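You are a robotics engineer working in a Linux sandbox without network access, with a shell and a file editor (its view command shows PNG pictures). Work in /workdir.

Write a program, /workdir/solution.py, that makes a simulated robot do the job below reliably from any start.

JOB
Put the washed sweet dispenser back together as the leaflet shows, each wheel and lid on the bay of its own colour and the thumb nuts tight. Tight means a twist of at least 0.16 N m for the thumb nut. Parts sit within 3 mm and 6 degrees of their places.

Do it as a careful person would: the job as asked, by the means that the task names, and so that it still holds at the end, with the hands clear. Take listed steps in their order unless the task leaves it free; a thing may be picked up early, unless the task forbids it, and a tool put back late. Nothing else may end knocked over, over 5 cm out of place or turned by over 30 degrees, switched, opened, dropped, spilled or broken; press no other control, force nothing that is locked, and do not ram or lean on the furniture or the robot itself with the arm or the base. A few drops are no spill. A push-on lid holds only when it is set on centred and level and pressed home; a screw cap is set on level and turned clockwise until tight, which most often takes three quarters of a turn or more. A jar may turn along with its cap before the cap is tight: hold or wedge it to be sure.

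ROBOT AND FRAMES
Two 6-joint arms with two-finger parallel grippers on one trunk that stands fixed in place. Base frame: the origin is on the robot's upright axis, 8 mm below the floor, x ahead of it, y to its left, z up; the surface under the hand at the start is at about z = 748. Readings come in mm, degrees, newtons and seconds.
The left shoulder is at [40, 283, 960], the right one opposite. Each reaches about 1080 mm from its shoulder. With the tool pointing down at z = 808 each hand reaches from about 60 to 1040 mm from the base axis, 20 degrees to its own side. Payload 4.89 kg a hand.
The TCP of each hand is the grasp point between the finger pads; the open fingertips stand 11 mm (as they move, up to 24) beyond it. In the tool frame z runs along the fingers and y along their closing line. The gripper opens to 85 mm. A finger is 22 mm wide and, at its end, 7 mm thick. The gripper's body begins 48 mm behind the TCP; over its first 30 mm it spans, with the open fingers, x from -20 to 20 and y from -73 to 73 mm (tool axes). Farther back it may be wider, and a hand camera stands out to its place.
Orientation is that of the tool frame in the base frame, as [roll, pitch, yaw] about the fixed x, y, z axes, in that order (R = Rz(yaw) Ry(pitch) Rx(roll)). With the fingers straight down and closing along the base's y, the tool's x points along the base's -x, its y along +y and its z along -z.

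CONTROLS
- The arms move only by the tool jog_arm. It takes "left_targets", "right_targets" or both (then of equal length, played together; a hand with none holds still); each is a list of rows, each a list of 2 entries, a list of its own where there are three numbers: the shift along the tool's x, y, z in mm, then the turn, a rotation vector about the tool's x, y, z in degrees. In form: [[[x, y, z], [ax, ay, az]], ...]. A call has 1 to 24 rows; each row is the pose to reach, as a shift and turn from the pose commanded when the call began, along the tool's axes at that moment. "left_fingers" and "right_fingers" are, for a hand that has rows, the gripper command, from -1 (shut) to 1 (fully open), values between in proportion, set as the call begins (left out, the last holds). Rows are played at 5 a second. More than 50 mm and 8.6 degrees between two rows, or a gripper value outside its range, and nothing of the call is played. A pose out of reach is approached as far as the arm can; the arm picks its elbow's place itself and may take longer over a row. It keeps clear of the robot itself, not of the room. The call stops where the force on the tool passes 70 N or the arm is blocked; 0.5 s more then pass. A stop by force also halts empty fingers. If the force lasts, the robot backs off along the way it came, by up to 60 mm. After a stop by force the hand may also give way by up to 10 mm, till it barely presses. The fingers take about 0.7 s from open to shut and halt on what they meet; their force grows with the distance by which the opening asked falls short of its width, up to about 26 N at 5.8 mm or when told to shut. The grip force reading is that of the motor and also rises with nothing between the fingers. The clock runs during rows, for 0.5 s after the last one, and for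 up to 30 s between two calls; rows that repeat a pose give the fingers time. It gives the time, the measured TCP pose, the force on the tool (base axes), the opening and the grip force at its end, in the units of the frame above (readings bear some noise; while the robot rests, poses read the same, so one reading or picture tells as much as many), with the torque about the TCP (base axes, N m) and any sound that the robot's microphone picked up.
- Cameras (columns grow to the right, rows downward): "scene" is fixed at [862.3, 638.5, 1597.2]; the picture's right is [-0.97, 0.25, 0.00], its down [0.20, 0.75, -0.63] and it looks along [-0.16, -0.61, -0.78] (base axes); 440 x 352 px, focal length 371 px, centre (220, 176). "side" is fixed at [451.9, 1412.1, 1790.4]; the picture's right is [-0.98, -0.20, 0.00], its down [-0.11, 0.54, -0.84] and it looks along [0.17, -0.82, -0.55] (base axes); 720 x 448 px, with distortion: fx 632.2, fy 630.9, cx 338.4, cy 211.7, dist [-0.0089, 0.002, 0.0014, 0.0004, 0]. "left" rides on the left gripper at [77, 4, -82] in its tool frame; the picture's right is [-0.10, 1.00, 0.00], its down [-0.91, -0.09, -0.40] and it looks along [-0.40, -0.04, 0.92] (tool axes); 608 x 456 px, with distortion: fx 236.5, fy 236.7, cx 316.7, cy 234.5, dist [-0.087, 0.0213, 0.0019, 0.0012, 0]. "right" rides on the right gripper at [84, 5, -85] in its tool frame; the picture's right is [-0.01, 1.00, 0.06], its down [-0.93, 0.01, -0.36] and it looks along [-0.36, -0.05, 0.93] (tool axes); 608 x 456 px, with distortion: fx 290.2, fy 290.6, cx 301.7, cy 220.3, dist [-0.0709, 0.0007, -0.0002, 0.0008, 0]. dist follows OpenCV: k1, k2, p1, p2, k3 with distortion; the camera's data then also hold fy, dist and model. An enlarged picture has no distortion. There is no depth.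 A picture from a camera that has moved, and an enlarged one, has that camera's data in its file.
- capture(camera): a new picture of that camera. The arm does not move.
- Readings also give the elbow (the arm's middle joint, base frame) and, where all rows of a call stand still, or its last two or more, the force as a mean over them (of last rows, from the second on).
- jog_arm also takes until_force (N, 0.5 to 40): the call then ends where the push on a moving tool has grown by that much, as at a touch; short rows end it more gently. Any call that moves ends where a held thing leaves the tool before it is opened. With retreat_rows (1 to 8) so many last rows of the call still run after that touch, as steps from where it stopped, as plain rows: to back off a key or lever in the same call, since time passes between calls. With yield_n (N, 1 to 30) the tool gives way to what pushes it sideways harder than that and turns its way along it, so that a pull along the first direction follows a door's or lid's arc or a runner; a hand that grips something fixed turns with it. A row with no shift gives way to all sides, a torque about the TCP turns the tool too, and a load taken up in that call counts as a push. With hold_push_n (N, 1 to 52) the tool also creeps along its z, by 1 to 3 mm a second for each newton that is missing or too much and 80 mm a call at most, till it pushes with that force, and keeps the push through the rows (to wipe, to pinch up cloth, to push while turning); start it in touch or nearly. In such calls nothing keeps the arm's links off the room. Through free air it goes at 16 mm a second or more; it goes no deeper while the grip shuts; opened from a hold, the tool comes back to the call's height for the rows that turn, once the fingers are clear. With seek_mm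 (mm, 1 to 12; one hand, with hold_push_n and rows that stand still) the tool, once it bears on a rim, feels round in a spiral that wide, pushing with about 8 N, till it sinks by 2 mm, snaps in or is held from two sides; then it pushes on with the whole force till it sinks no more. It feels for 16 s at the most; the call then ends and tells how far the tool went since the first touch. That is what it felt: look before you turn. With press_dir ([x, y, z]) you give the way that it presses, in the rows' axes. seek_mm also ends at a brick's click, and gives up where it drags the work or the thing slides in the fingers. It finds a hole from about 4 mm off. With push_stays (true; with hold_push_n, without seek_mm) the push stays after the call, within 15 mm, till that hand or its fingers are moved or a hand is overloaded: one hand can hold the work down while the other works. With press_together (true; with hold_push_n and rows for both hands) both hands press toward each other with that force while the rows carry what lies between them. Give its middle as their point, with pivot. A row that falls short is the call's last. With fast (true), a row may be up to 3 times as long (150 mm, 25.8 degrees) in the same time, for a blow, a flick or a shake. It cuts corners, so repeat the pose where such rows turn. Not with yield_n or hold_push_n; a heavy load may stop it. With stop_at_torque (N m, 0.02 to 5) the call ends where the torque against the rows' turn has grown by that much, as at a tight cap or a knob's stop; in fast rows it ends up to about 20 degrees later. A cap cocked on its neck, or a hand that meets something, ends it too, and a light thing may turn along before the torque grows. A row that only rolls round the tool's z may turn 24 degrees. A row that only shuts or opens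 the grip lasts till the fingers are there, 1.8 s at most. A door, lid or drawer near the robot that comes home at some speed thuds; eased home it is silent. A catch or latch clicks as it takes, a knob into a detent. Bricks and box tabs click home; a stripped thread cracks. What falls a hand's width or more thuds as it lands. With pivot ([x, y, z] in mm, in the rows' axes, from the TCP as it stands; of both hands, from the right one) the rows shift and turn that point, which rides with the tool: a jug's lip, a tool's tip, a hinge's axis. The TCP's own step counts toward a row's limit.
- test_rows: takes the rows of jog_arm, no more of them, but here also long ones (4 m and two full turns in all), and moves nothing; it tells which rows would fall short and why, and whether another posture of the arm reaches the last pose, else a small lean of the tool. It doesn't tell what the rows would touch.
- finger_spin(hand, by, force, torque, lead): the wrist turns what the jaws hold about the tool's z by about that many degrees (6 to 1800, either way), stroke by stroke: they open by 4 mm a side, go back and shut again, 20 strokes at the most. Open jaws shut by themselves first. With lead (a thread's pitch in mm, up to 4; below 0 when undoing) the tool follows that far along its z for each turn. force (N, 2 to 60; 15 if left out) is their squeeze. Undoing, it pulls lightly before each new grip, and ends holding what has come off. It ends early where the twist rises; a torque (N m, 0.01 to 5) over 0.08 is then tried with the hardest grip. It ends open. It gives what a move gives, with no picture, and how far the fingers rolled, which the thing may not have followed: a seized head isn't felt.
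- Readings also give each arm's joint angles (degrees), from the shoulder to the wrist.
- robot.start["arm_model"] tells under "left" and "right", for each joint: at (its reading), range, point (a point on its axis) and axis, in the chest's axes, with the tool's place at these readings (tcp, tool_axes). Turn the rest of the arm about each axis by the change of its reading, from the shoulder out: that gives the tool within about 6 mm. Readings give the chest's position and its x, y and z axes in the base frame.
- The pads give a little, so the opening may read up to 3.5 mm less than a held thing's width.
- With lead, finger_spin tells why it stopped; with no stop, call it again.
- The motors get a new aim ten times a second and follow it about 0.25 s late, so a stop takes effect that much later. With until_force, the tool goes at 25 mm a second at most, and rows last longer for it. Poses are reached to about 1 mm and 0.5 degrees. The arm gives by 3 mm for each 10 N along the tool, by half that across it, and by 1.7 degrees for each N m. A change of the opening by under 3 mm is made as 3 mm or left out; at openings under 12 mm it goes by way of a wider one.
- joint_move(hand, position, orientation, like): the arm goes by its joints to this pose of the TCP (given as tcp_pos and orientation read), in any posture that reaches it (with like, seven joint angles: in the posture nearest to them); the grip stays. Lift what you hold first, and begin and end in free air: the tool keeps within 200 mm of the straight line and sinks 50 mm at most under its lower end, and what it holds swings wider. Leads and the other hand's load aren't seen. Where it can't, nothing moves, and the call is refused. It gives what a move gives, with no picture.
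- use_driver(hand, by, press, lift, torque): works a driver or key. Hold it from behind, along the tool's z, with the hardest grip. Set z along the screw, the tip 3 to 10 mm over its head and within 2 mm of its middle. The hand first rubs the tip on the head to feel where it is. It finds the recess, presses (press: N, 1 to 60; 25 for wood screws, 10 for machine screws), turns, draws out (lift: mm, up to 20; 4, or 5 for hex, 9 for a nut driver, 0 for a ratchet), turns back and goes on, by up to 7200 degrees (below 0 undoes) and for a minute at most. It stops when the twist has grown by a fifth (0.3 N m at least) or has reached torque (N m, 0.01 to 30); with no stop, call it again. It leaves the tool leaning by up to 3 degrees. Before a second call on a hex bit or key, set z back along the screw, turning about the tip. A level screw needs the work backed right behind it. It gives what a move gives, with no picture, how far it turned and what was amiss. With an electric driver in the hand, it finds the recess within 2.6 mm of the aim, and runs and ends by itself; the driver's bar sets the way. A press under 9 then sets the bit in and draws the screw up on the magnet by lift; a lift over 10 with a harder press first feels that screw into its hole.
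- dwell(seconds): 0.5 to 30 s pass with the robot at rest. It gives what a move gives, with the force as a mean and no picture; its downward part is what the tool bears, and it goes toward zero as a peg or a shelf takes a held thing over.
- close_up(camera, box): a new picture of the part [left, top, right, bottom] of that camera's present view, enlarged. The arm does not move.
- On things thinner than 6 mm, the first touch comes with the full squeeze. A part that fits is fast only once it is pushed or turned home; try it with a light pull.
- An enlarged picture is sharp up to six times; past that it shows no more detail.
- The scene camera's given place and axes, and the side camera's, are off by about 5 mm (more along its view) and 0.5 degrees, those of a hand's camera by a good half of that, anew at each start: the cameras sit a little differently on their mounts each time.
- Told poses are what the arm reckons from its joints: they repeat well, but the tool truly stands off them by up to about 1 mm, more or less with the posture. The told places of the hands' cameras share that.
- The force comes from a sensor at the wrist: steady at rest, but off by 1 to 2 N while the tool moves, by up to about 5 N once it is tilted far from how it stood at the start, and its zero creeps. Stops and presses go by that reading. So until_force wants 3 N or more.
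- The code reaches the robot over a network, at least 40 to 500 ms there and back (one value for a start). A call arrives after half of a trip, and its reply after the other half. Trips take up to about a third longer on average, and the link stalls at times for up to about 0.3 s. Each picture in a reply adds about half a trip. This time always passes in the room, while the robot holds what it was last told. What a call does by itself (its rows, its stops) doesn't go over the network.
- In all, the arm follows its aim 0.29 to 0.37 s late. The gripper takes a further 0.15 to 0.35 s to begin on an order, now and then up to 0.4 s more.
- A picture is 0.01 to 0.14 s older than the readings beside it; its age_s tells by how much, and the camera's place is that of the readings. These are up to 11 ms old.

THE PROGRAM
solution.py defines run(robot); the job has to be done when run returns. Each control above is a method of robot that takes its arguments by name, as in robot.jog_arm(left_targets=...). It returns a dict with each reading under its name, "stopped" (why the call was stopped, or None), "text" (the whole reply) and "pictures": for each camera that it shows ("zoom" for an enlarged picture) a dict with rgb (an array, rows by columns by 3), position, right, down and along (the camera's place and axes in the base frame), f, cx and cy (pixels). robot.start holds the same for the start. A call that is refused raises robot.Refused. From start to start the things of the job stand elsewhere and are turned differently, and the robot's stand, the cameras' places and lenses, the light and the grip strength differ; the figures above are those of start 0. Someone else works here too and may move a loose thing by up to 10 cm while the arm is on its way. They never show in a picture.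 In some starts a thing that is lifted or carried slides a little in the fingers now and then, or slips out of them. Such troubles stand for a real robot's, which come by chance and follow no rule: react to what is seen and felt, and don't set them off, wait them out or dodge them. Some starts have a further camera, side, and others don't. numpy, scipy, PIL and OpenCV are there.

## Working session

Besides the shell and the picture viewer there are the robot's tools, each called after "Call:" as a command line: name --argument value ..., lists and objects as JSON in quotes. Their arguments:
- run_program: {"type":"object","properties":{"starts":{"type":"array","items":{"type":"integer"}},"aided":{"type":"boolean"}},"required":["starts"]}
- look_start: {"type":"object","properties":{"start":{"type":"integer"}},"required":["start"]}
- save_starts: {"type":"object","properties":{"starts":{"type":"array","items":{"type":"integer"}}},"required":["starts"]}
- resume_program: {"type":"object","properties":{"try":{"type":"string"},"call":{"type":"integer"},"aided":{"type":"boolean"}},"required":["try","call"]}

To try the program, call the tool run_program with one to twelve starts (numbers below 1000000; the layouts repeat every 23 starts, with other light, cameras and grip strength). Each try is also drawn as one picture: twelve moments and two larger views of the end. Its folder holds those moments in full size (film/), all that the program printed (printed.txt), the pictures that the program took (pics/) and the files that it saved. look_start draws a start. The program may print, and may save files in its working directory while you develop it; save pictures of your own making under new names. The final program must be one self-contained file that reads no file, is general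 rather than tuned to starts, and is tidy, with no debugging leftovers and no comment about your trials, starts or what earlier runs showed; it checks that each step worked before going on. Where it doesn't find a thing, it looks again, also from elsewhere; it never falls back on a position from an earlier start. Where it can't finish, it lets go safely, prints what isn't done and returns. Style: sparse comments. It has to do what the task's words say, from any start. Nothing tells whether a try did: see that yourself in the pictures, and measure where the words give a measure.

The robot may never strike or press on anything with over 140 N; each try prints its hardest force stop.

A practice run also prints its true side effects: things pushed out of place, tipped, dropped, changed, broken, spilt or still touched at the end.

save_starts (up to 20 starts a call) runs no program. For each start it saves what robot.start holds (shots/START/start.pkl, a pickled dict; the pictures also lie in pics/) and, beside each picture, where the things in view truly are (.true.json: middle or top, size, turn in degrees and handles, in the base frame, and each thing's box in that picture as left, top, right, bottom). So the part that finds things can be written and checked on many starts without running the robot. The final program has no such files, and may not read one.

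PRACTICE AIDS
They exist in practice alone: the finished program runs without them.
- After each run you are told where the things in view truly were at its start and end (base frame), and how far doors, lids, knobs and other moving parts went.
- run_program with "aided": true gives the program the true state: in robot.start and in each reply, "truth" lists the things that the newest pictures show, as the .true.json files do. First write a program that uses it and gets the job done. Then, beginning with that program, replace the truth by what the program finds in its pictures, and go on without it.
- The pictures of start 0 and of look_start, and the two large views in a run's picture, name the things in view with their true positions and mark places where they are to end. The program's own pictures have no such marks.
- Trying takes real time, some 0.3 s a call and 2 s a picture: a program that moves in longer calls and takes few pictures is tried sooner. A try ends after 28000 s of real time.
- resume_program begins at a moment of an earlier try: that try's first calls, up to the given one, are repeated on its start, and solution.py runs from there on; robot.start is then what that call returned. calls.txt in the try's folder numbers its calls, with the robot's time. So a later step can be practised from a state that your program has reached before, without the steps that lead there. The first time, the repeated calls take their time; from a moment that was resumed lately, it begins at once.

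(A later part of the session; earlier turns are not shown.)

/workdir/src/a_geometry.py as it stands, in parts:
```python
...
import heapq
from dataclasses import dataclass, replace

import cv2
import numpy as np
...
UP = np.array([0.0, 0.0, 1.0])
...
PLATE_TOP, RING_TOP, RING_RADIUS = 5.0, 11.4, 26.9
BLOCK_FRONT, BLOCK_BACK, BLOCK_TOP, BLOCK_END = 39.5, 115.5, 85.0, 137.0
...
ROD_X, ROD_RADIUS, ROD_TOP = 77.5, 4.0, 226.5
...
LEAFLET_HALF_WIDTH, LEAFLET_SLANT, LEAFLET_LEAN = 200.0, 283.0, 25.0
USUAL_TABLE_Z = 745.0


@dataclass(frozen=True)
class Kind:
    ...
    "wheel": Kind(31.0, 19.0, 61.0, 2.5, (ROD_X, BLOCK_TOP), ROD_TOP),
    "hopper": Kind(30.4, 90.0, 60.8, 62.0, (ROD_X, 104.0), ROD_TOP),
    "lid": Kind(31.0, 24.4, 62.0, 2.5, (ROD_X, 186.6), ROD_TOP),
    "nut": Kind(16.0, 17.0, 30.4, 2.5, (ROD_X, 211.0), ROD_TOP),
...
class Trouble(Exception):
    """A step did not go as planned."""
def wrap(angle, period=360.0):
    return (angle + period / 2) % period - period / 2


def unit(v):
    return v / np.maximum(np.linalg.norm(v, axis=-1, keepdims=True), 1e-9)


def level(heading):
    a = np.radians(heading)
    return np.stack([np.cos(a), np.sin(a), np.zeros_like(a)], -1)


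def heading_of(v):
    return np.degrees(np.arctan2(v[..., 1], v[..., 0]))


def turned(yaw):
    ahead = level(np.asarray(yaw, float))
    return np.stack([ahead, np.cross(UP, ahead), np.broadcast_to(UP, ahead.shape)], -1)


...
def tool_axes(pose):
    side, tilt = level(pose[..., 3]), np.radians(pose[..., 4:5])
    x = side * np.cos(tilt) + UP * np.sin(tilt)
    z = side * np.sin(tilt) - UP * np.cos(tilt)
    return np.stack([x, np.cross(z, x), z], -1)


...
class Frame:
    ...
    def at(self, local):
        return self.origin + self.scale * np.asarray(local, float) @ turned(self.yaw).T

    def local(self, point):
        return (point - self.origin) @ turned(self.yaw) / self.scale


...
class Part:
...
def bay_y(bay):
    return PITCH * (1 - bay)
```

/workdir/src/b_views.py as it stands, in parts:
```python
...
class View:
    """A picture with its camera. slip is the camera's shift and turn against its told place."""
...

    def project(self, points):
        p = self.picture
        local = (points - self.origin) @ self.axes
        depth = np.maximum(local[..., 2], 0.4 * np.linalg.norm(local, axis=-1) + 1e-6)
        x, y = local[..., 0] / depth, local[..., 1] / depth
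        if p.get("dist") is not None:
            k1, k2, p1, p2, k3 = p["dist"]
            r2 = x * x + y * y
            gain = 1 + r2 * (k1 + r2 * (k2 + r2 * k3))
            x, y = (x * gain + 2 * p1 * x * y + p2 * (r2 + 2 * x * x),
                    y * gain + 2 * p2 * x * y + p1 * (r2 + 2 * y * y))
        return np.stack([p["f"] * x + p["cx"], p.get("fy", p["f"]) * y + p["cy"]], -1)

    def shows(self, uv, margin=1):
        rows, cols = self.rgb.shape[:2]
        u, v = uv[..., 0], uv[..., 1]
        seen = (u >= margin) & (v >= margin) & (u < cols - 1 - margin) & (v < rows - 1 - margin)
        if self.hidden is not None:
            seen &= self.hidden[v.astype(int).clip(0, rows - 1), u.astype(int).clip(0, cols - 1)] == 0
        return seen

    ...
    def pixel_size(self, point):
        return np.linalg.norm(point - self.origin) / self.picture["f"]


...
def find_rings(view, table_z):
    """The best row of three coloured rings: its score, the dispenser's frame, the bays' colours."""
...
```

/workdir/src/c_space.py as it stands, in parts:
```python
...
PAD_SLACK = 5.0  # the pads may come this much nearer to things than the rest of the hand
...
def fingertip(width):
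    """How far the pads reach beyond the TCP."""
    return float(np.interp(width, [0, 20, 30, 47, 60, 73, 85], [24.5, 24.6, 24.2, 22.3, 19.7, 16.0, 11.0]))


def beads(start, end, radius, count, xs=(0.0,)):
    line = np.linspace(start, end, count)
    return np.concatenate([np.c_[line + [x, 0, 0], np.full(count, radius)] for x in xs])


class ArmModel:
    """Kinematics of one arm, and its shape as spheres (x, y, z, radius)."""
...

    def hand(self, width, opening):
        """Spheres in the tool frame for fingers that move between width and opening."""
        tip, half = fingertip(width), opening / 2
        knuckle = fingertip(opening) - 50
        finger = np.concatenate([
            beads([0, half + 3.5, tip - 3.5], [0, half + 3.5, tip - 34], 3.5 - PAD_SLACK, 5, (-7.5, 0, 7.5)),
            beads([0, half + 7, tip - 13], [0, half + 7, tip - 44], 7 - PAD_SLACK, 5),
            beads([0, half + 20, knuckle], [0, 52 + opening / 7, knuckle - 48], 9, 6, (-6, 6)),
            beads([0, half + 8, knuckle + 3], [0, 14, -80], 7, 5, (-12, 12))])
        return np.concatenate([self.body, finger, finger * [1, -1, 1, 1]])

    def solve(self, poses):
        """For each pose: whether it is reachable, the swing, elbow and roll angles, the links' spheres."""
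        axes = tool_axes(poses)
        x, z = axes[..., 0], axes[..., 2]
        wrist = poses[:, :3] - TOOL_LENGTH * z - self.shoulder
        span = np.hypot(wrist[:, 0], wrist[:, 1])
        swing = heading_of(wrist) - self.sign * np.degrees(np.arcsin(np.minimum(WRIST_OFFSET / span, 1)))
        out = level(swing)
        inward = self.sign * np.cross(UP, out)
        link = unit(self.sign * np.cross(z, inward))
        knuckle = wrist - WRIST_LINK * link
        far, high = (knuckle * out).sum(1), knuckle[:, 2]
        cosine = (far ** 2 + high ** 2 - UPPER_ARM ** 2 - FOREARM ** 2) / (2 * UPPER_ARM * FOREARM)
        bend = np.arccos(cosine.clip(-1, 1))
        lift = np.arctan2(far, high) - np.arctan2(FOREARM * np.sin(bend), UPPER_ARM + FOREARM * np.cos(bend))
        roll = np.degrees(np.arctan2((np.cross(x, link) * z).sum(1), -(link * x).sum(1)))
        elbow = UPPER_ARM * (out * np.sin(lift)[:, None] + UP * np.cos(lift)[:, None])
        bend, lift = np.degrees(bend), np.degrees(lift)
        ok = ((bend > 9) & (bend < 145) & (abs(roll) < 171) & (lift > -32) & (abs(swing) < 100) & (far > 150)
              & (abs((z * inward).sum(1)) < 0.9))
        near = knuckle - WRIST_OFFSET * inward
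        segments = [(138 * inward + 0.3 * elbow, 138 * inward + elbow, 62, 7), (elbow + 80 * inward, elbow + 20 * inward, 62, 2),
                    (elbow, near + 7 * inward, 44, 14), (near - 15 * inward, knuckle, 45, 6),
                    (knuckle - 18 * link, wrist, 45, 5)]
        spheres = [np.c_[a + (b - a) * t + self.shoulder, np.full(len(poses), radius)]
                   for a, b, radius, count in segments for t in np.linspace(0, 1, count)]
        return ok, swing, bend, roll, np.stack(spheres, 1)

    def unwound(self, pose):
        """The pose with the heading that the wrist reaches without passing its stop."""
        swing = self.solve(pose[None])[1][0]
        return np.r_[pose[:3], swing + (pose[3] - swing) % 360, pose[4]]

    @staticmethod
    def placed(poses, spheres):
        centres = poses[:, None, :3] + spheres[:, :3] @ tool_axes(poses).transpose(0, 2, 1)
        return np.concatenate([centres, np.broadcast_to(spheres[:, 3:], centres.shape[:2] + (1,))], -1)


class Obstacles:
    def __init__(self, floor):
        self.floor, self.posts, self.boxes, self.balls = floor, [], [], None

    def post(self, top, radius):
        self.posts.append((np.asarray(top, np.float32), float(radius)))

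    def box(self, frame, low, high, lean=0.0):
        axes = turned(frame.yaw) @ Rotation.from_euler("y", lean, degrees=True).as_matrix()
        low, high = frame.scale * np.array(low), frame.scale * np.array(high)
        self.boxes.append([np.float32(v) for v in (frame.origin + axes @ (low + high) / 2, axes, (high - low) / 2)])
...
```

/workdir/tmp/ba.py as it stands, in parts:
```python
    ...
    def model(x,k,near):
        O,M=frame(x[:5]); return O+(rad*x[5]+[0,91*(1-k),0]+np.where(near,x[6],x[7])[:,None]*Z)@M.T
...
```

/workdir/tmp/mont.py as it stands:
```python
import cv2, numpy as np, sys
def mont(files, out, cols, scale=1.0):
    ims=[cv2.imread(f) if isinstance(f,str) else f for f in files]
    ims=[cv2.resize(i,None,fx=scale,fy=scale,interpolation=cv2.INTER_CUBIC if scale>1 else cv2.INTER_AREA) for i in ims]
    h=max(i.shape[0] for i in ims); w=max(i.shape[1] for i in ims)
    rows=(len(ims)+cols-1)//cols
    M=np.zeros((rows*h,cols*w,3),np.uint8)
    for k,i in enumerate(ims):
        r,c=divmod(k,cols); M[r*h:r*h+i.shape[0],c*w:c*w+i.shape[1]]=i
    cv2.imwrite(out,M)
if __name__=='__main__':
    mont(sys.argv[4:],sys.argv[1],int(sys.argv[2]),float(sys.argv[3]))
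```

View /workdir/tmp/a.png

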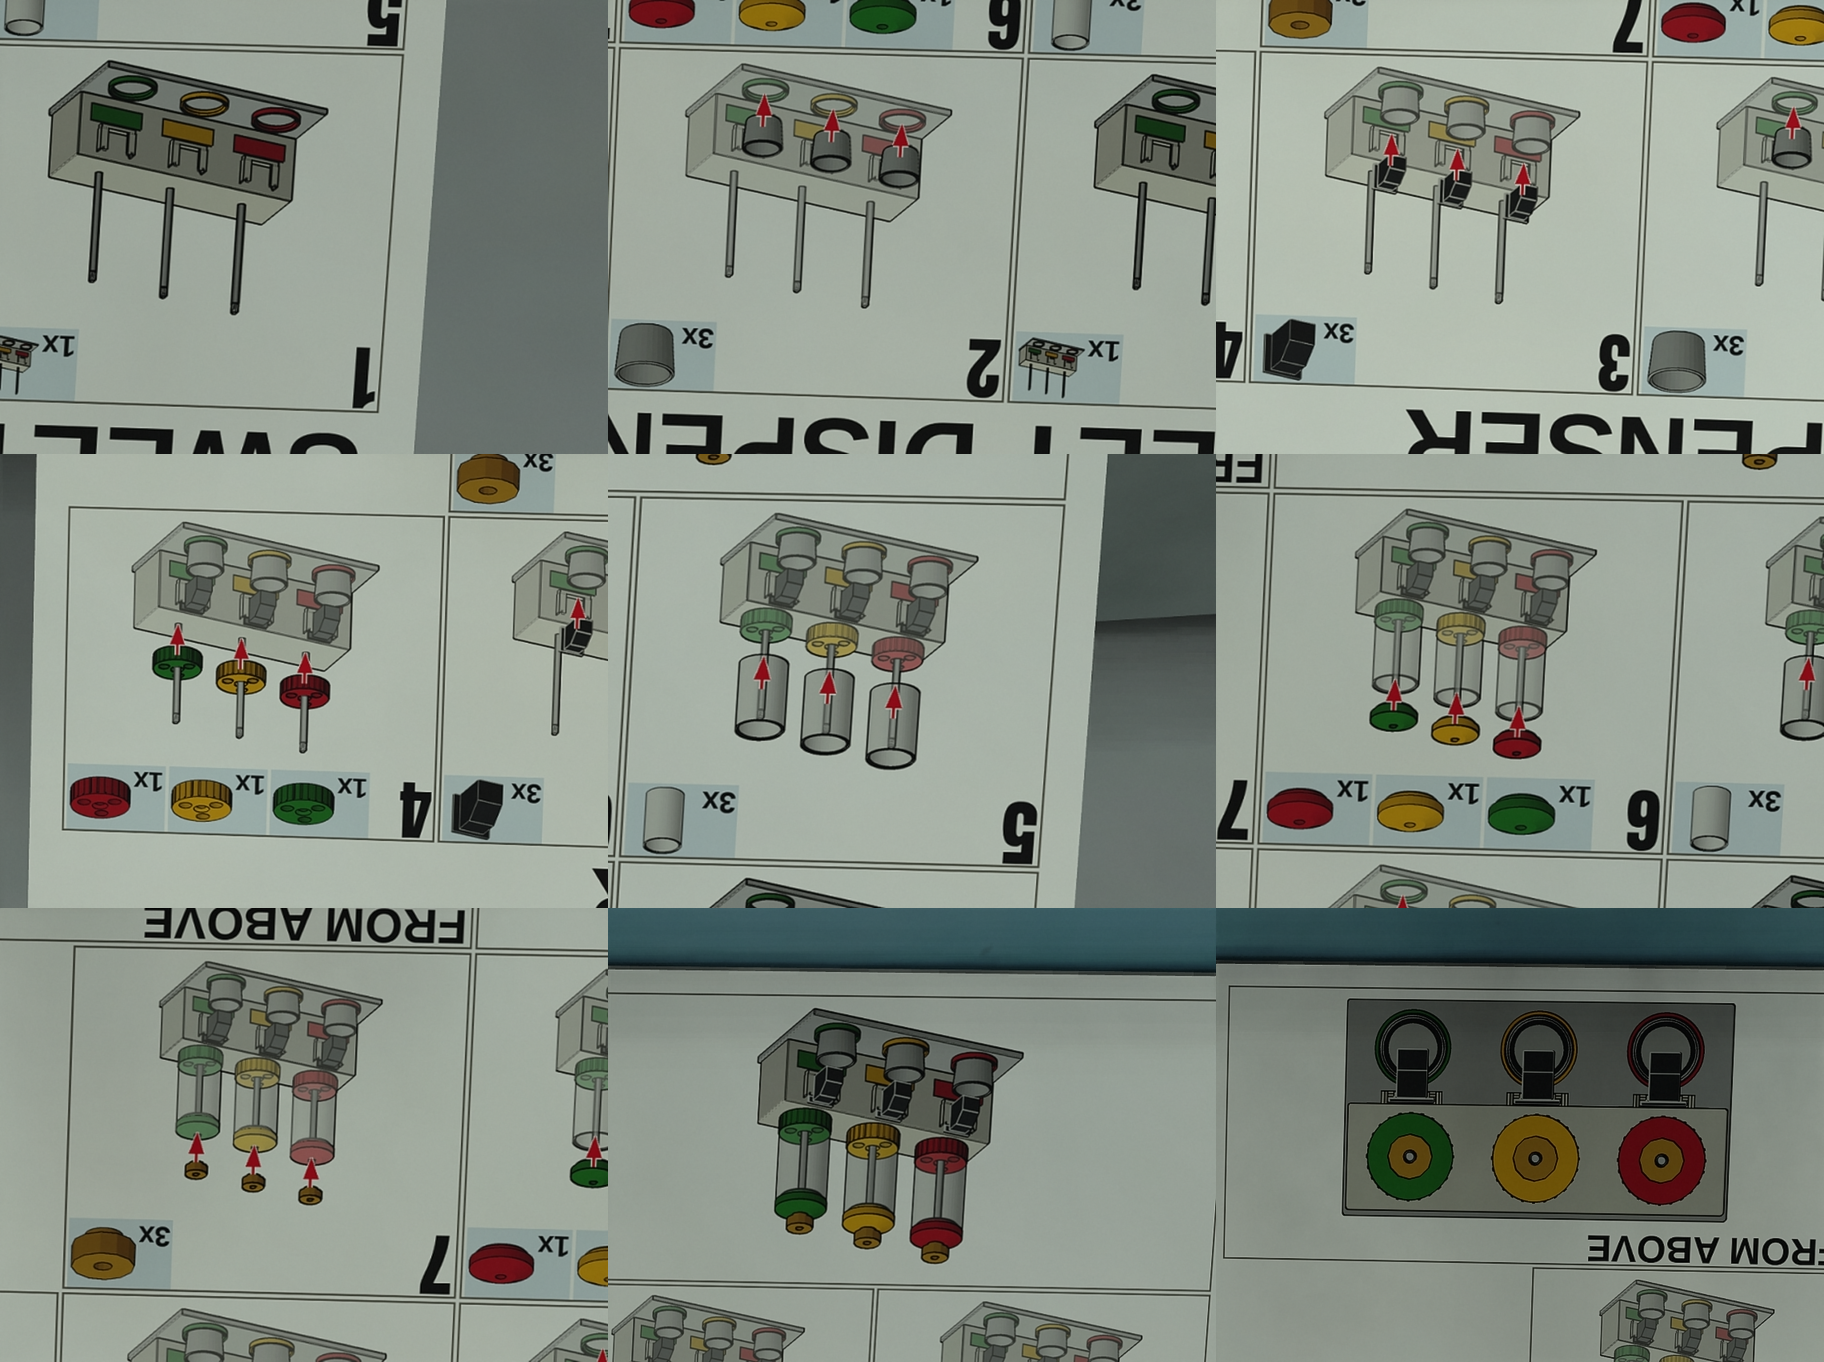

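View /workdir/tmp/b.png

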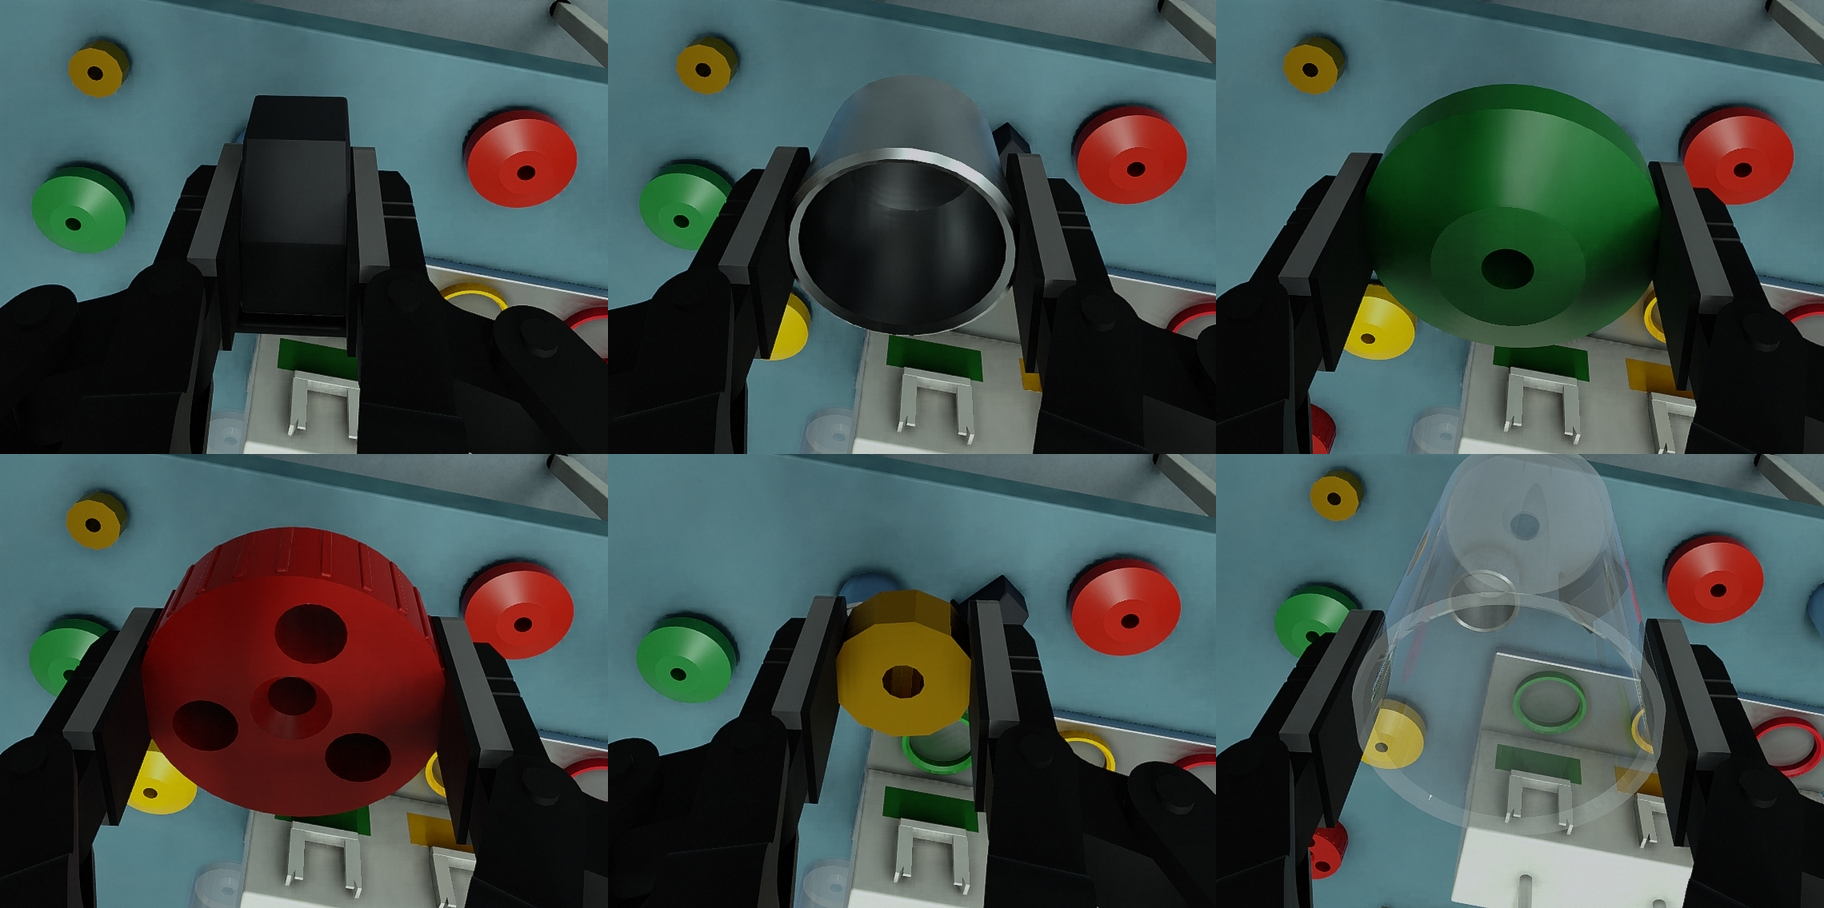

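```bash
cd /workdir && python3 - <<'E'
import pickle,glob,numpy as np
for s in [0,1,2,3,4,5,23,24,46]:
    st=pickle.load(open(f'shots/{s}/start.pkl','rb'))
    print(s,[ (k,st[k]) for k in st if 'tcp_pos' in k or 'orientation' in k or 'chest' in k], list(st['pictures']))
print({k:v for k,v in st['pictures']['left'].items() if k!='rgb'})
print(st.keys())
print(st['arm_model']['right'])
log=pickle.load(open('runs/007_start2/log.pkl','rb'))
print({k:v for k,v in log[0][3].items() if k!='rgb'})
E
cat runs/007_start2/calls.txt | head -20
```

```text
0 [('left_tcp_pos', [516.5, 217.6, 1087.6]), ('left_orientation', [180.0, 0.0, -180.0]), ('right_tcp_pos', [660.5, -264.0, 1078.3]), ('right_orientation', [180.0, 0.0, 179.9]), ('chest position', [-0.2, -0.1, 960.0]), ('chest axes', [[1.0, -0.0003, 0.0], [0.0003, 1.0, 0.0], [0.0, 0.0, 1.0]])] ['scene', 'right', 'left', 'side']
1 [('left_tcp_pos', [560.4, -6.3, 1032.5]), ('left_orientation', [-180.0, 0.0, -179.9]), ('right_tcp_pos', [502.6, -402.9, 1072.8]), ('right_orientation', [-180.0, 0.1, 180.0]), ('chest position', [0.1, 0.1, 959.9]), ('chest axes', [[1.0, 0.0004, 0.0], [-0.0004, 1.0, 0.0], [0.0, 0.0, 1.0]])] ['scene', 'right', 'left', 'side']
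2 [('left_tcp_pos', [552.1, 95.2, 1078.3]), ('left_orientation', [179.9, 0.0, -180.0]), ('right_tcp_pos', [509.8, -375.2, 1035.5]), ('right_orientation', [180.0, 0.0, 180.0]), ('chest position', [-0.0, -0.1, 959.7]), ('chest axes', [[1.0, -0.0002, 0.0], [0.0002, 1.0, 0.0], [0.0, 0.0, 1.0]])] ['scene', 'right', 'left', 'side']
3 [('left_tcp_pos', [560.5, -7.7, 1077.4]), ('left_orientation', [-180.0, 0.0, 180.0]), ('right_tcp_pos', [548.3, -592.1, 1069.3]), ('right_orientation', [-180.0, 0.0, 179.9]), ('chest position', [0.0, 0.0, 960.0]), ('chest axes', [[1.0, 0.0, 0.0], [0.0, 1.0, 0.0], [0.0, 0.0, 1.0]])] ['scene', 'right', 'left', 'side']
4 [('left_tcp_pos', [598.6, 247.8, 1111.0]), ('left_orientation', [-180.0, 0.0, -180.0]), ('right_tcp_pos', [584.5, -331.4, 1075.5]), ('right_orientation', [-180.0, 0.0, -180.0]), ('chest position', [-0.3, -0.1, 960.0]), ('chest axes', [[1.0, 0.0002, 0.0], [-0.0002, 1.0, 0.0], [0.0, 0.0, 1.0]])] ['scene', 'right', 'left', 'side']
5 [('left_tcp_pos', [586.9, 155.2, 1105.1]), ('left_orientation', [180.0, 0.0, 179.9]), ('right_tcp_pos', [608.5, -353.4, 1097.7]), ('right_orientation', [-180.0, 0.1, 180.0]), ('chest position', [0.1, -0.1, 960.0]), ('chest axes', [[1.0, 0.0003, 0.0], [-0.0003, 1.0, 0.0], [0.0, 0.0, 1.0]])] ['scene', 'right', 'left', 'side']
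23 [('left_tcp_pos', [680.2, 394.5, 1040.1]), ('left_orientation', [-180.0, 0.0, 180.0]), ('right_tcp_pos', [568.1, -246.3, 1074.9]), ('right_orientation', [-180.0, 0.0, 180.0]), ('chest position', [-0.0, -0.2, 960.0]), ('chest axes', [[1.0, -0.0003, 0.0], [0.0003, 1.0, 0.0], [0.0, 0.0, 1.0]])] ['scene', 'right', 'left', 'side']
24 [('left_tcp_pos', [559.5, 36.2, 1055.7]), ('left_orientation', [-180.0, 0.0, 180.0]), ('right_tcp_pos', [441.7, -430.6, 1039.5]), ('right_orientation', [-179.8, 0.2, 180.0]), ('chest position', [-0.1, 0.2, 960.0]), ('chest axes', [[1.0, 0.0004, 0.0], [-0.0004, 1.0, 0.0], [0.0, 0.0, 1.0]])] ['scene', 'right', 'left', 'side']
46 [('left_tcp_pos', [583.1, 269.4, 1089.4]), ('left_orientation', [-180.0, 0.0, -180.0]), ('right_tcp_pos', [641.3, -275.4, 1046.4]), ('right_orientation', [-180.0, 0.0, 180.0]), ('chest position', [0.1, -0.1, 960.0]), ('chest axes', [[1.0, -0.0003, 0.0], [0.0003, 1.0, 0.0], [0.0, 0.0, 1.0]])] ['scene', 'right', 'left', 'side']
{'position': array([ 503. ,  275.5, 1176. ]), 'right': array([-0.0012,  0.9995,  0.0304]), 'down': array([ 0.8827, -0.0132,  0.4697]), 'along': array([ 0.4699,  0.0273, -0.8822]), 'f': 251.6, 'cx': 320.6, 'cy': 232.0, 'fy': 251.9, 'dist': array([-0.0525,  0.0103, -0.0028,  0.    ,  0.    ]), 'model': 'radial', 'age_s': 0.038}
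dict_keys(['stopped', 'text', 'time_s', 'left_tcp_pos', 'left_orientation', 'left_contact_force', 'left_wrist_torque', 'left_width', 'left_gripper_force', 'left_joint angles', 'left_elbow', 'right_tcp_pos', 'right_orientation', 'right_contact_force', 'right_wrist_torque', 'right_width', 'right_gripper_force', 'right_joint angles', 'right_elbow', 'chest position', 'chest axes', 'pictures', 'arm_model'])
{'at': [1.05, 13.76, 0.0, 88.7, 102.49, 90.0, 1.07], 'range': [[-170.0, 170.0], [-95.0, 112.0], [0.0, 0.0], [2.0, 164.0], [-66.0, 273.0], [-170.0, 170.0], [-175.0, 175.0]], 'point': [[60.0, -420.0, 0.0], [57.5, -282.0, 0.0], [57.5, -282.0, 0.0], [161.0, -411.2, 412.8], [543.7, -404.2, 328.2], [541.3, -277.2, 328.2], [641.4, -275.3, 228.3]], 'axis': [[0.0, 0.0, 1.0], [-0.0183, 0.9998, 0.0], [0.0, 0.0, 0.0], [-0.0183, 0.9998, 0.0], [0.0183, -0.9998, 0.0], [-0.9998, -0.0183, -0.0005], [0.0005, 0.0001, -1.0]], 'slides': [False, False, False, False, False, False, False], 'tcp': [641.4, -275.3, 86.2], 'tool_axes': [[-1.0, 0.0004, -0.0005], [0.0004, 1.0, 0.0001], [0.0005, 0.0001, -1.0]]}
{'position': array([ 578.6,   36. , 1102.1]), 'right': array([ 0.9715,  0.2367, -0.0142]), 'down': array([ 0.2116, -0.8384,  0.5024]), 'along': array([ 0.107 , -0.491 , -0.8645]), 'f': 653.4, 'cx': 302.9, 'cy': 341.7, 'age_s': 0.045}
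1 1.0 s jog_arm
2 3.8 s jog_arm
3 6.9 s jog_arm
4 7.2 s close_up
5 10.3 s jog_arm
6 10.6 s close_up
7 13.2 s jog_arm
8 13.4 s close_up
9 17.0 s jog_arm
10 17.3 s close_up
11 20.0 s jog_arm
12 20.3 s close_up
13 22.6 s jog_arm
14 22.9 s close_up
15 25.3 s jog_arm
16 25.5 s close_up
17 26.7 s jog_arm
18 30.3 s jog_arm
19 31.4 s jog_arm
20 31.6 s close_up
```

```bash
cd /workdir && cat > src/d_arm.py <<'E'
# ---------------------------------------------------------------- moving an arm

class Arm:
    def __init__(self, robot, side):
        self.robot, self.side = robot, side
        self.read(robot.start)
        picture = robot.start["pictures"][side]
        self.lens = {key: value for key, value in picture.items() if key != "rgb"}
        self.mount = {key: self.axes.T @ picture[key] for key in ("right", "down", "along")}
        self.eye = self.axes.T @ (picture["position"] - self.position)
        shoulder = robot.start["chest position"] + np.array(robot.start["arm_model"][side]["point"][0])
        self.model = ArmModel(side, shoulder, self.eye - 13.5 * self.mount["along"])
        self.slip, self.base, self.load = np.zeros(6), None, np.zeros((0, 4))

    def read(self, reply):
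        self.position, angles, self.force, self.torque, self.width = (
            np.array(reply[f"{self.side}_{name}"], float)[()]
            for name in ("tcp_pos", "orientation", "contact_force", "wrist_torque", "width"))
        self.axes = Rotation.from_euler("xyz", angles, degrees=True).as_matrix()
        tilt = np.degrees(np.arctan2(self.axes[2, 0], -self.axes[2, 2]))
        self.pose = np.r_[self.position, heading_of(self.axes[:, 1]) + 90, tilt]
        self.stopped, self.text = reply.get("stopped"), reply.get("text", "")

    def shape(self):
        return np.concatenate([self.model.hand(self.width, self.width), self.load])

    def spheres(self):
        pose = self.pose[None]
        return np.concatenate([self.model.solve(pose)[4][0], self.model.placed(pose, self.shape())[0]])

    def play(self, poses, opening=None, **options):
        """Runs through the poses; true if nothing stopped the arm."""
        if opening is not None:
            options[f"{self.side}_fingers"] = float(np.clip(opening / 42.5 - 1, -1, 1))
        for first in range(0, len(poses), 24):
            batch = np.array(poses[first:first + 24])
            shifts = (batch[:, :3] - self.position) @ self.axes
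            turns = Rotation.from_matrix(self.axes.T @ tool_axes(batch)).as_rotvec(degrees=True)
            options[f"{self.side}_targets"] = np.stack([shifts, turns], 1).round(3).tolist()
            self.read(self.robot.jog_arm(**options))
            if self.stopped:
                return False
        return True

    def line(self, goal, step=20.0, rest=0, **options):
        start = np.r_[self.position, goal[3] + wrap(self.pose[3] - goal[3]), self.pose[4]]
        count = int(max(np.linalg.norm((goal - start)[:3]) / step, np.hypot(*(goal - start)[3:]) / min(7.0, step / 3))) + 1
        return self.play(list(np.linspace(start, goal, count + 1)[1:]) + [goal] * rest, **options)

    def settle(self, goal, within=0.3):
        for _ in range(3):
            if np.linalg.norm(self.position - goal[:3]) > within or np.hypot(*wrap(self.pose[3:] - goal[3:])) > within:
                self.line(goal, 10.0, rest=2)

    def follow(self, legs, opening=None):
        """Travels a planned way, slowly at its corners and near things."""
        rows = []
        for poses, gaps in legs:
            length = max(np.linalg.norm((poses[-1] - poses[0])[:3]), 6 * np.hypot(*(poses[-1] - poses[0])[3:]), 1.0)
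            done = 0.0
            while done < length:
                ahead = gaps[int(done / length * (len(gaps) - 1)):][:6]
                done += min(42.0, 12 + max(ahead.min(), 0), 20 + 0.6 * done, 14 + 0.5 * (length - done))
                rows.append(poses[0] + (poses[-1] - poses[0]) * min(done / length, 1))
            rows.append(poses[-1])
        if not self.play(rows + rows[-1:], opening):
            raise Trouble(f"the {self.side} arm was stopped: {self.stopped}")

    def fingers(self, opening):
        self.play([self.pose] * 4, opening)

    def view(self):
        """What the hand's camera would see from here."""
        axes = {key: self.axes @ axis for key, axis in self.mount.items()}
        return View(dict(self.lens, position=self.position + self.axes @ self.eye, **axes), self.slip)

    def zoom(self, point, radius):
        """An enlarged picture of the ball round a point."""
        view = self.view()
        half = self.lens["f"] * radius / ((point - view.origin) @ view.axes[:, 2])
        size = np.minimum(np.array([4 / 3, 1]) * max(half, 38), np.array(HAND_PICTURE) / 2)
        middle = np.clip(view.project(point), size, HAND_PICTURE - size)
        box = np.r_[middle - size, middle + size].round().astype(int).tolist()
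        view = View(self.robot.close_up(camera=self.side, box=box)["pictures"]["zoom"], self.slip)
        view.hidden = np.zeros(view.rgb.shape[:2], np.uint8)
        for *centre, size in self.model.placed(self.pose[None], self.model.fingers(self.width, self.width, 0))[0]:
            pixel = view.project(np.array(centre)).round().astype(int).tolist()
            cv2.circle(view.hidden, pixel, int(1.2 * (size + 1) / view.pixel_size(centre)), 1, -1)
        return view

    def aimed(self, point, distance, stances):
        """Poses at the given headings and tilts from which the camera sees the point past the fingers."""
        poses = np.c_[np.zeros((len(stances), 3)), stances]
        sight = unit(self.mount["along"] - 0.16 * self.mount["down"])
        axes = tool_axes(poses)
        poses[:, :3] = point - axes @ (self.eye + distance * sight)
        return poses, axes @ sight


E
python3 - <<'E'
import re
p='/workdir/src/c_space.py'; s=open(p).read()
old=s[s.index("    def hand(self, width, opening):"):s.index("    def solve(self, poses):")]
new='''    @staticmethod
    def fingers(width, opening, slack=PAD_SLACK):
        """Spheres in the tool frame for fingers that move between width and opening."""
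        tip, half = fingertip(width), opening / 2
        knuckle = fingertip(opening) - 50
        finger = np.concatenate([
            beads([0, half + 3.5, tip - 3.5], [0, half + 3.5, tip - 34], 3.5 - slack, 5, (-7.5, 0, 7.5)),
            beads([0, half + 7, tip - 13], [0, half + 7, tip - 44], 7 - slack, 5),
            beads([0, half + 20, knuckle], [0, 52 + opening / 7, knuckle - 48], 9, 6, (-6, 6)),
            beads([0, half + 8, knuckle + 3], [0, 14, -80], 7, 5, (-12, 12))])
        return np.concatenate([finger, finger * [1, -1, 1, 1]])

    def hand(self, width, opening):
        return np.concatenate([self.body, self.fingers(width, opening)])

'''
s=s.replace(old,new); open(p,'w').write(s)
p='/workdir/src/a_geometry.py'; s=open(p).read()
s=s.replace("USUAL_TABLE_Z = 745.0\n","USUAL_TABLE_Z = 745.0\nHAND_PICTURE = (608, 456)\n")
s=s.replace('''    "hopper": Kind(30.4, 90.0, 60.8, 62.0,''','''    "hopper": Kind(30.4, 90.0, 60.8, 65.0,''').replace('''62.0, 2.5, (ROD_X, 186.6)''','''62.0, 7.5, (ROD_X, 186.6)''')
open(p,'w').write(s)
E
cat > src/e_fit.py <<'E'
# ---------------------------------------------------------------- fitting outlines to edges

TINTS = {"red": (1, -0.5, -0.5), "yellow": (0.5, 0.5, -1), "green": (-0.5, 1, -0.5)}


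def circle(centre, radius, count):
    """Edge samples: points, and directions along the edge with the inside on their left."""
    out = level(np.arange(count) * 360.0 / count)
    return np.stack([centre + radius * out, np.cross(UP, out)])


def polygon(corners, step, closed=True):
    corners = np.array(corners, float)
    sides = []
    for a, b in list(zip(corners, np.roll(corners, -1, 0)))[:None if closed else -1]:
        count = max(2, int(np.linalg.norm(b - a) / step))
        points = a + (b - a) * (0.08 + 0.84 * (np.arange(count)[:, None] + 0.5) / count)
        sides.append(np.stack([points, np.broadcast_to(unit(b - a), points.shape)]))
    return np.concatenate(sides, 1)


def in_picture(view, points, along):
    """Pixels of edge samples, and the normals that point to their outside."""
    uv = view.project(points)
    run = unit(view.project(points + 0.5 * along) - uv)
    return uv, np.stack([-run[..., 1], run[..., 0]], -1)


def nearest_edges(view, uv, normal, reach, tint=None):
    """The strongest step within reach of each pixel; with a tint, the step out of that colour."""
    offsets = np.arange(-reach - 1.5, reach + 1.6, 0.5)
    run = np.stack([normal[:, 1], -normal[:, 0]], -1)
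    profile = 0
    for aside in (-1.0, 0.0, 1.0):
        spots = ((uv + aside * run)[:, None] + offsets[:, None] * normal[:, None]).astype(np.float32)
        profile = profile + cv2.remap(view.smooth, spots[..., 0], spots[..., 1], cv2.INTER_LINEAR) / 3
    steps = profile[:, :-4] - profile[:, 4:]
    strength = np.linalg.norm(steps, axis=-1)
    if tint is not None:
        strength = np.where(tint.any(1)[:, None], np.einsum("nsc,nc->ns", steps, tint), strength)
    rows = np.arange(len(uv))
    best = np.argmax((strength * (1 - 0.5 * (offsets[2:-2] / (reach + 1)) ** 2))[:, 1:-1], 1) + 1
    before, peak, after = (strength[rows, best + k] for k in (-1, 0, 1))
    shift = offsets[best + 2] + 0.25 * ((after - before) / np.maximum(2 * peak - before - after, 1e-6)).clip(-2, 2)
    found = (peak > 2.5 + 0.02 * profile.mean((1, 2))) & (peak > 0.97 * np.maximum(before, after))
    return uv + shift[:, None] * normal, found & view.shows(uv, reach + 2)


def fit_edges(views, outline, start, spread, reaches):
    """Adjusts parameters till outline(x), for each view (pixels, normals, tints), lies on edges.

    Gives them with the share of the samples in view that found their edge.
    """
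    x = np.array(start, float)
    for reach in reaches:
        drawn = outline(x)
        matches = [nearest_edges(view, *line[:2], reach, line[2]) for view, line in zip(views, drawn)]

        def misses(trial):
            return np.concatenate([((now[0] - edge) * line[1]).sum(1)[found]
                                   for now, line, (edge, found) in zip(outline(trial), drawn, matches)] + [(trial - start) / spread])

        result = least_squares(misses, x, loss="cauchy", f_scale=max(0.4, reach / 4), x_scale=spread, max_nfev=12)
        x = result.x
    shown = sum(view.shows(line[0], reach + 2).sum() for view, line in zip(views, drawn))
    return x, (abs(result.fun[:-len(x)]) < 1.0).sum() / max(shown, 0.5 * sum(len(line[0]) for line in drawn))


def dispenser_edges(eye, colours, whole):
    """Edge samples and their tints, as seen from eye in the dispenser's frame."""
    edges, tints = [], []

    def add(samples, tint=(0, 0, 0)):
        edges.append(samples)
        tints.extend([tint] * samples.shape[1])

    for bay, colour in enumerate(colours):
        y = bay_y(bay)
        ring = circle(np.array([0, y, RING_TOP]), RING_RADIUS, 48)
        facing = ((eye - ring[0]) * np.cross(ring[1], UP)).sum(1) > 0
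        ring[0, facing, 2] = PLATE_TOP
        add(ring, TINTS[colour])
        if whole:
            aside = ROD_RADIUS * unit(np.cross(UP, eye - [ROD_X, y, 0]))
            for side in (-1, 1):
                add(polygon(np.array([[ROD_X, y, BLOCK_TOP], [ROD_X, y, ROD_TOP - 8]]) + side * aside, 8, False))
    if whole:
        add(polygon([[x, y, BLOCK_TOP] for x, y in ((BLOCK_FRONT, -BLOCK_END), (BLOCK_BACK, -BLOCK_END),
                                                    (BLOCK_BACK, BLOCK_END), (BLOCK_FRONT, BLOCK_END))], 9))
    return np.concatenate(edges, 1), np.array(tints, float)


def calibrate(views, base, colours):
    """The dispenser's frame and the hand camera's slip that explain all views together."""
    x, share = np.r_[base.origin, base.yaw, base.scale, np.zeros(6)], 0.0
    spread = np.array([30, 30, 30, 10, 0.1, 3, 3, 3, 0.4, 0.4, 0.4])
    for whole, reaches in ((False, (22, 14, 8, 4)), (True, (4, 3, 2))):
        models = [dispenser_edges(Frame(x[:3], x[3], x[4]).local(view.origin), colours, whole) for view in views]

        def outline(trial):
            frame = Frame(trial[:3], trial[3], trial[4])
            return [(*in_picture(View(view.picture, trial[5:]), frame.at(points), along @ turned(frame.yaw).T), tints)
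                    for view, ((points, along), tints) in zip(views, models)]

        x, share = fit_edges(views, outline, x, spread, reaches)
    return Frame(x[:3], x[3], x[4]), x[5:], share


E
python3 - <<'E'
p='/workdir/src/b_views.py'; s=open(p).read()
s=s.replace('''    def project(self, points):''','''    @cached_property
    def smooth(self):
        return cv2.GaussianBlur(self.rgb.astype(np.float32), (0, 0), 0.7)

    def project(self, points):''',1)
open(p,'w').write(s)
p='/workdir/src/a_geometry.py'; s=open(p).read()
s=s.replace("from dataclasses import dataclass, replace\n","from dataclasses import dataclass, replace\nfrom functools import cached_property\n")
open(p,'w').write(s)
E
cat > tmp/src.py <<'E'
import sys,pickle,json,time,glob; sys.path.insert(0,'/workdir/tmp')
_files=sorted(glob.glob('/workdir/src/[a-z]_*.py'))
open('/workdir/tmp/whole.py','w').write(''.join(open(f).read() for f in _files))
from whole import *
from mont import mont
np.set_printoptions(suppress=True,linewidth=200,precision=2)
def draw(view,uv,col=(255,0,255),im=None,k=1):
    if im is None: im=cv2.resize(view.rgb[...,::-1],None,fx=k,fy=k,interpolation=cv2.INTER_CUBIC)
    for p in np.reshape(uv,(-1,2)):
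        if abs(p).max()<5000: cv2.circle(im,tuple((((p+.5)*k-.5)*8).round().astype(int).tolist()),8,col,-1,cv2.LINE_AA,3)
    return im
E
cat > tmp/t.py <<'E'
from src import *
log=pickle.load(open('runs/007_start2/log.pkl','rb'))
ims=[]
for sel in (log[:7],log[15:]):
    V=[View(z) for h,p,R,z in sel]; t=time.time()
    sc,b0,col=find_rings(V[0],745.)
    print(sc,b0,col)
    b,slip,share=calibrate(V,b0,col); print(b,slip,share,time.time()-t)
    for v in V[:3]:
        v2=View(v.picture,slip); (P,A),T=dispenser_edges(b.local(v2.origin),col,True)
        ims.append(draw(v,v2.project(b.at(P))))
mont(ims,'tmp/a.png',3,1)
E
python3 tmp/t.py
```

```text
0.41817424 Frame(origin=array([600., -56., 745.]), yaw=np.float64(280.0), scale=np.float64(1.0)) ['red', 'yellow', 'green']
Frame(origin=array([605.96, -58.11, 745.45]), yaw=np.float64(279.96613455529916), scale=np.float64(0.9939259679600428)) [1.34 1.43 7.49 0.01 0.17 0.2 ] 0.8184471687098658 0.7634718418121338
0.3985618 Frame(origin=array([602., -60., 745.]), yaw=np.float64(280.0), scale=np.float64(0.9835164835164835)) ['red', 'yellow', 'green']
Frame(origin=array([606.17, -57.68, 747.22]), yaw=np.float64(279.97046426005136), scale=np.float64(0.9815371544388548)) [ 4.47 -2.44  3.3  -0.16 -0.17  0.06] 0.7935142289874255 0.6339354515075684
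```

View /workdir/tmp/a.png

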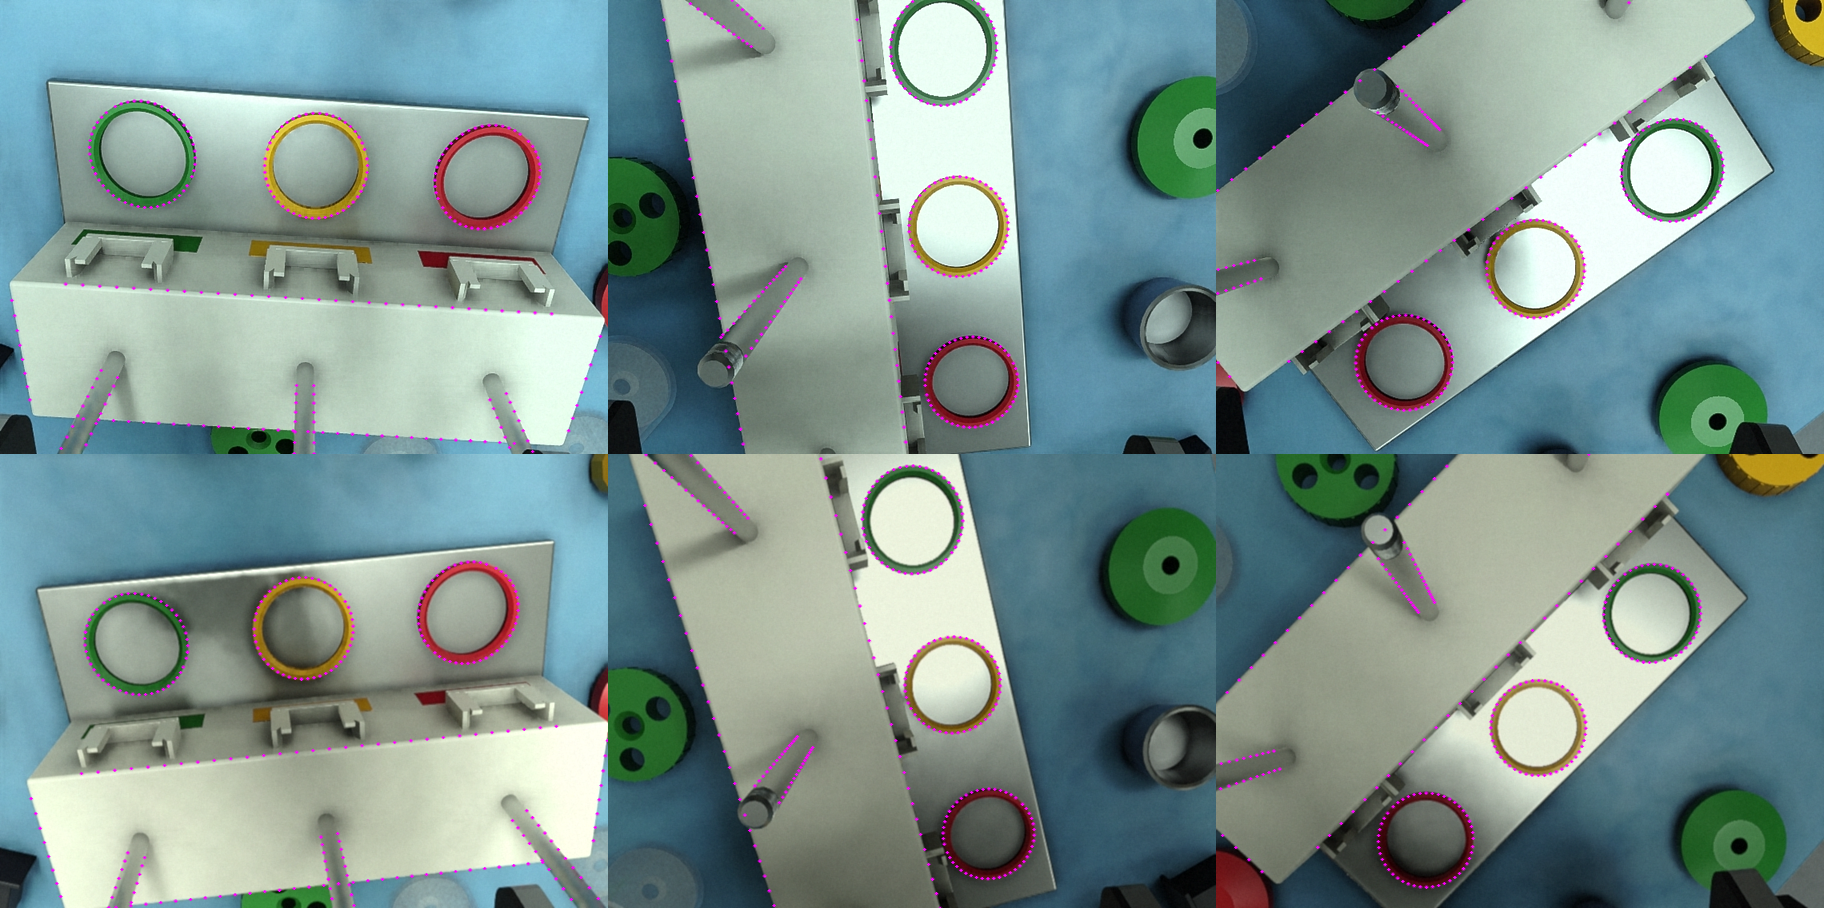

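```bash
cd /workdir && cat >> tmp/src.py <<'E'
NAMES={'catch cup':'cup','spout':'spout','portion wheel':'wheel','hopper':'hopper','hopper lid':'lid','thumb nut':'nut'}
def truth(s):
    T={}
    for f in glob.glob(f'/workdir/shots/{s%23}/pics/*.true.json'):
        for t in json.load(open(f))['things']: T[(t['name'],tuple(t['centre']))]=t
    out=[]
    for t in T.values():
        k=NAMES[t['name']]; foot=np.array(t['centre'][:2]+t['foot_top_z'][:1]); yaw=t['yaw']
        if k=='spout': yaw+=90; foot=foot-5.5*level(np.array(yaw))
        out.append(Part(k,foot,yaw,score=t['size'][2]))
    return out
E
cat > tmp/t.py <<'E'
from src import *
R=pickle.load(open('tmp/rooms.pkl','rb'))
im=np.full((900,1000,3),255,'u1'); im2=im.copy()
col=dict(cup=(90,90,90),spout=(0,0,0),wheel=(0,0,255),hopper=(255,100,0),lid=(0,180,0),nut=(0,180,220))
for s in range(20):
    base,mat,lf=[Frame(*f) for f in R[s]]; base.scale=1
    for p in truth(s):
        for i,f in ((im,mat),(im2,base)):
            l=f.local(p.foot); cv2.circle(i,(int(500-l[1]),int(480-l[0])),5,col[p.kind],-1)
    q=mat.local(lf.at([[0,-200,0],[0,200,0]])); cv2.line(im,*[(int(500-l[1]),int(480-l[0])) for l in q],(200,0,200),1)
cv2.rectangle(im,(140,180),(860,780),(0,0,0),1); cv2.rectangle(im2,(500-138,480-115),(500+138,480+34),(0,0,0),1)
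mont([im,im2],'tmp/a.png',2,0.8)
E
python3 tmp/t.py
```

```text
(no output)
```

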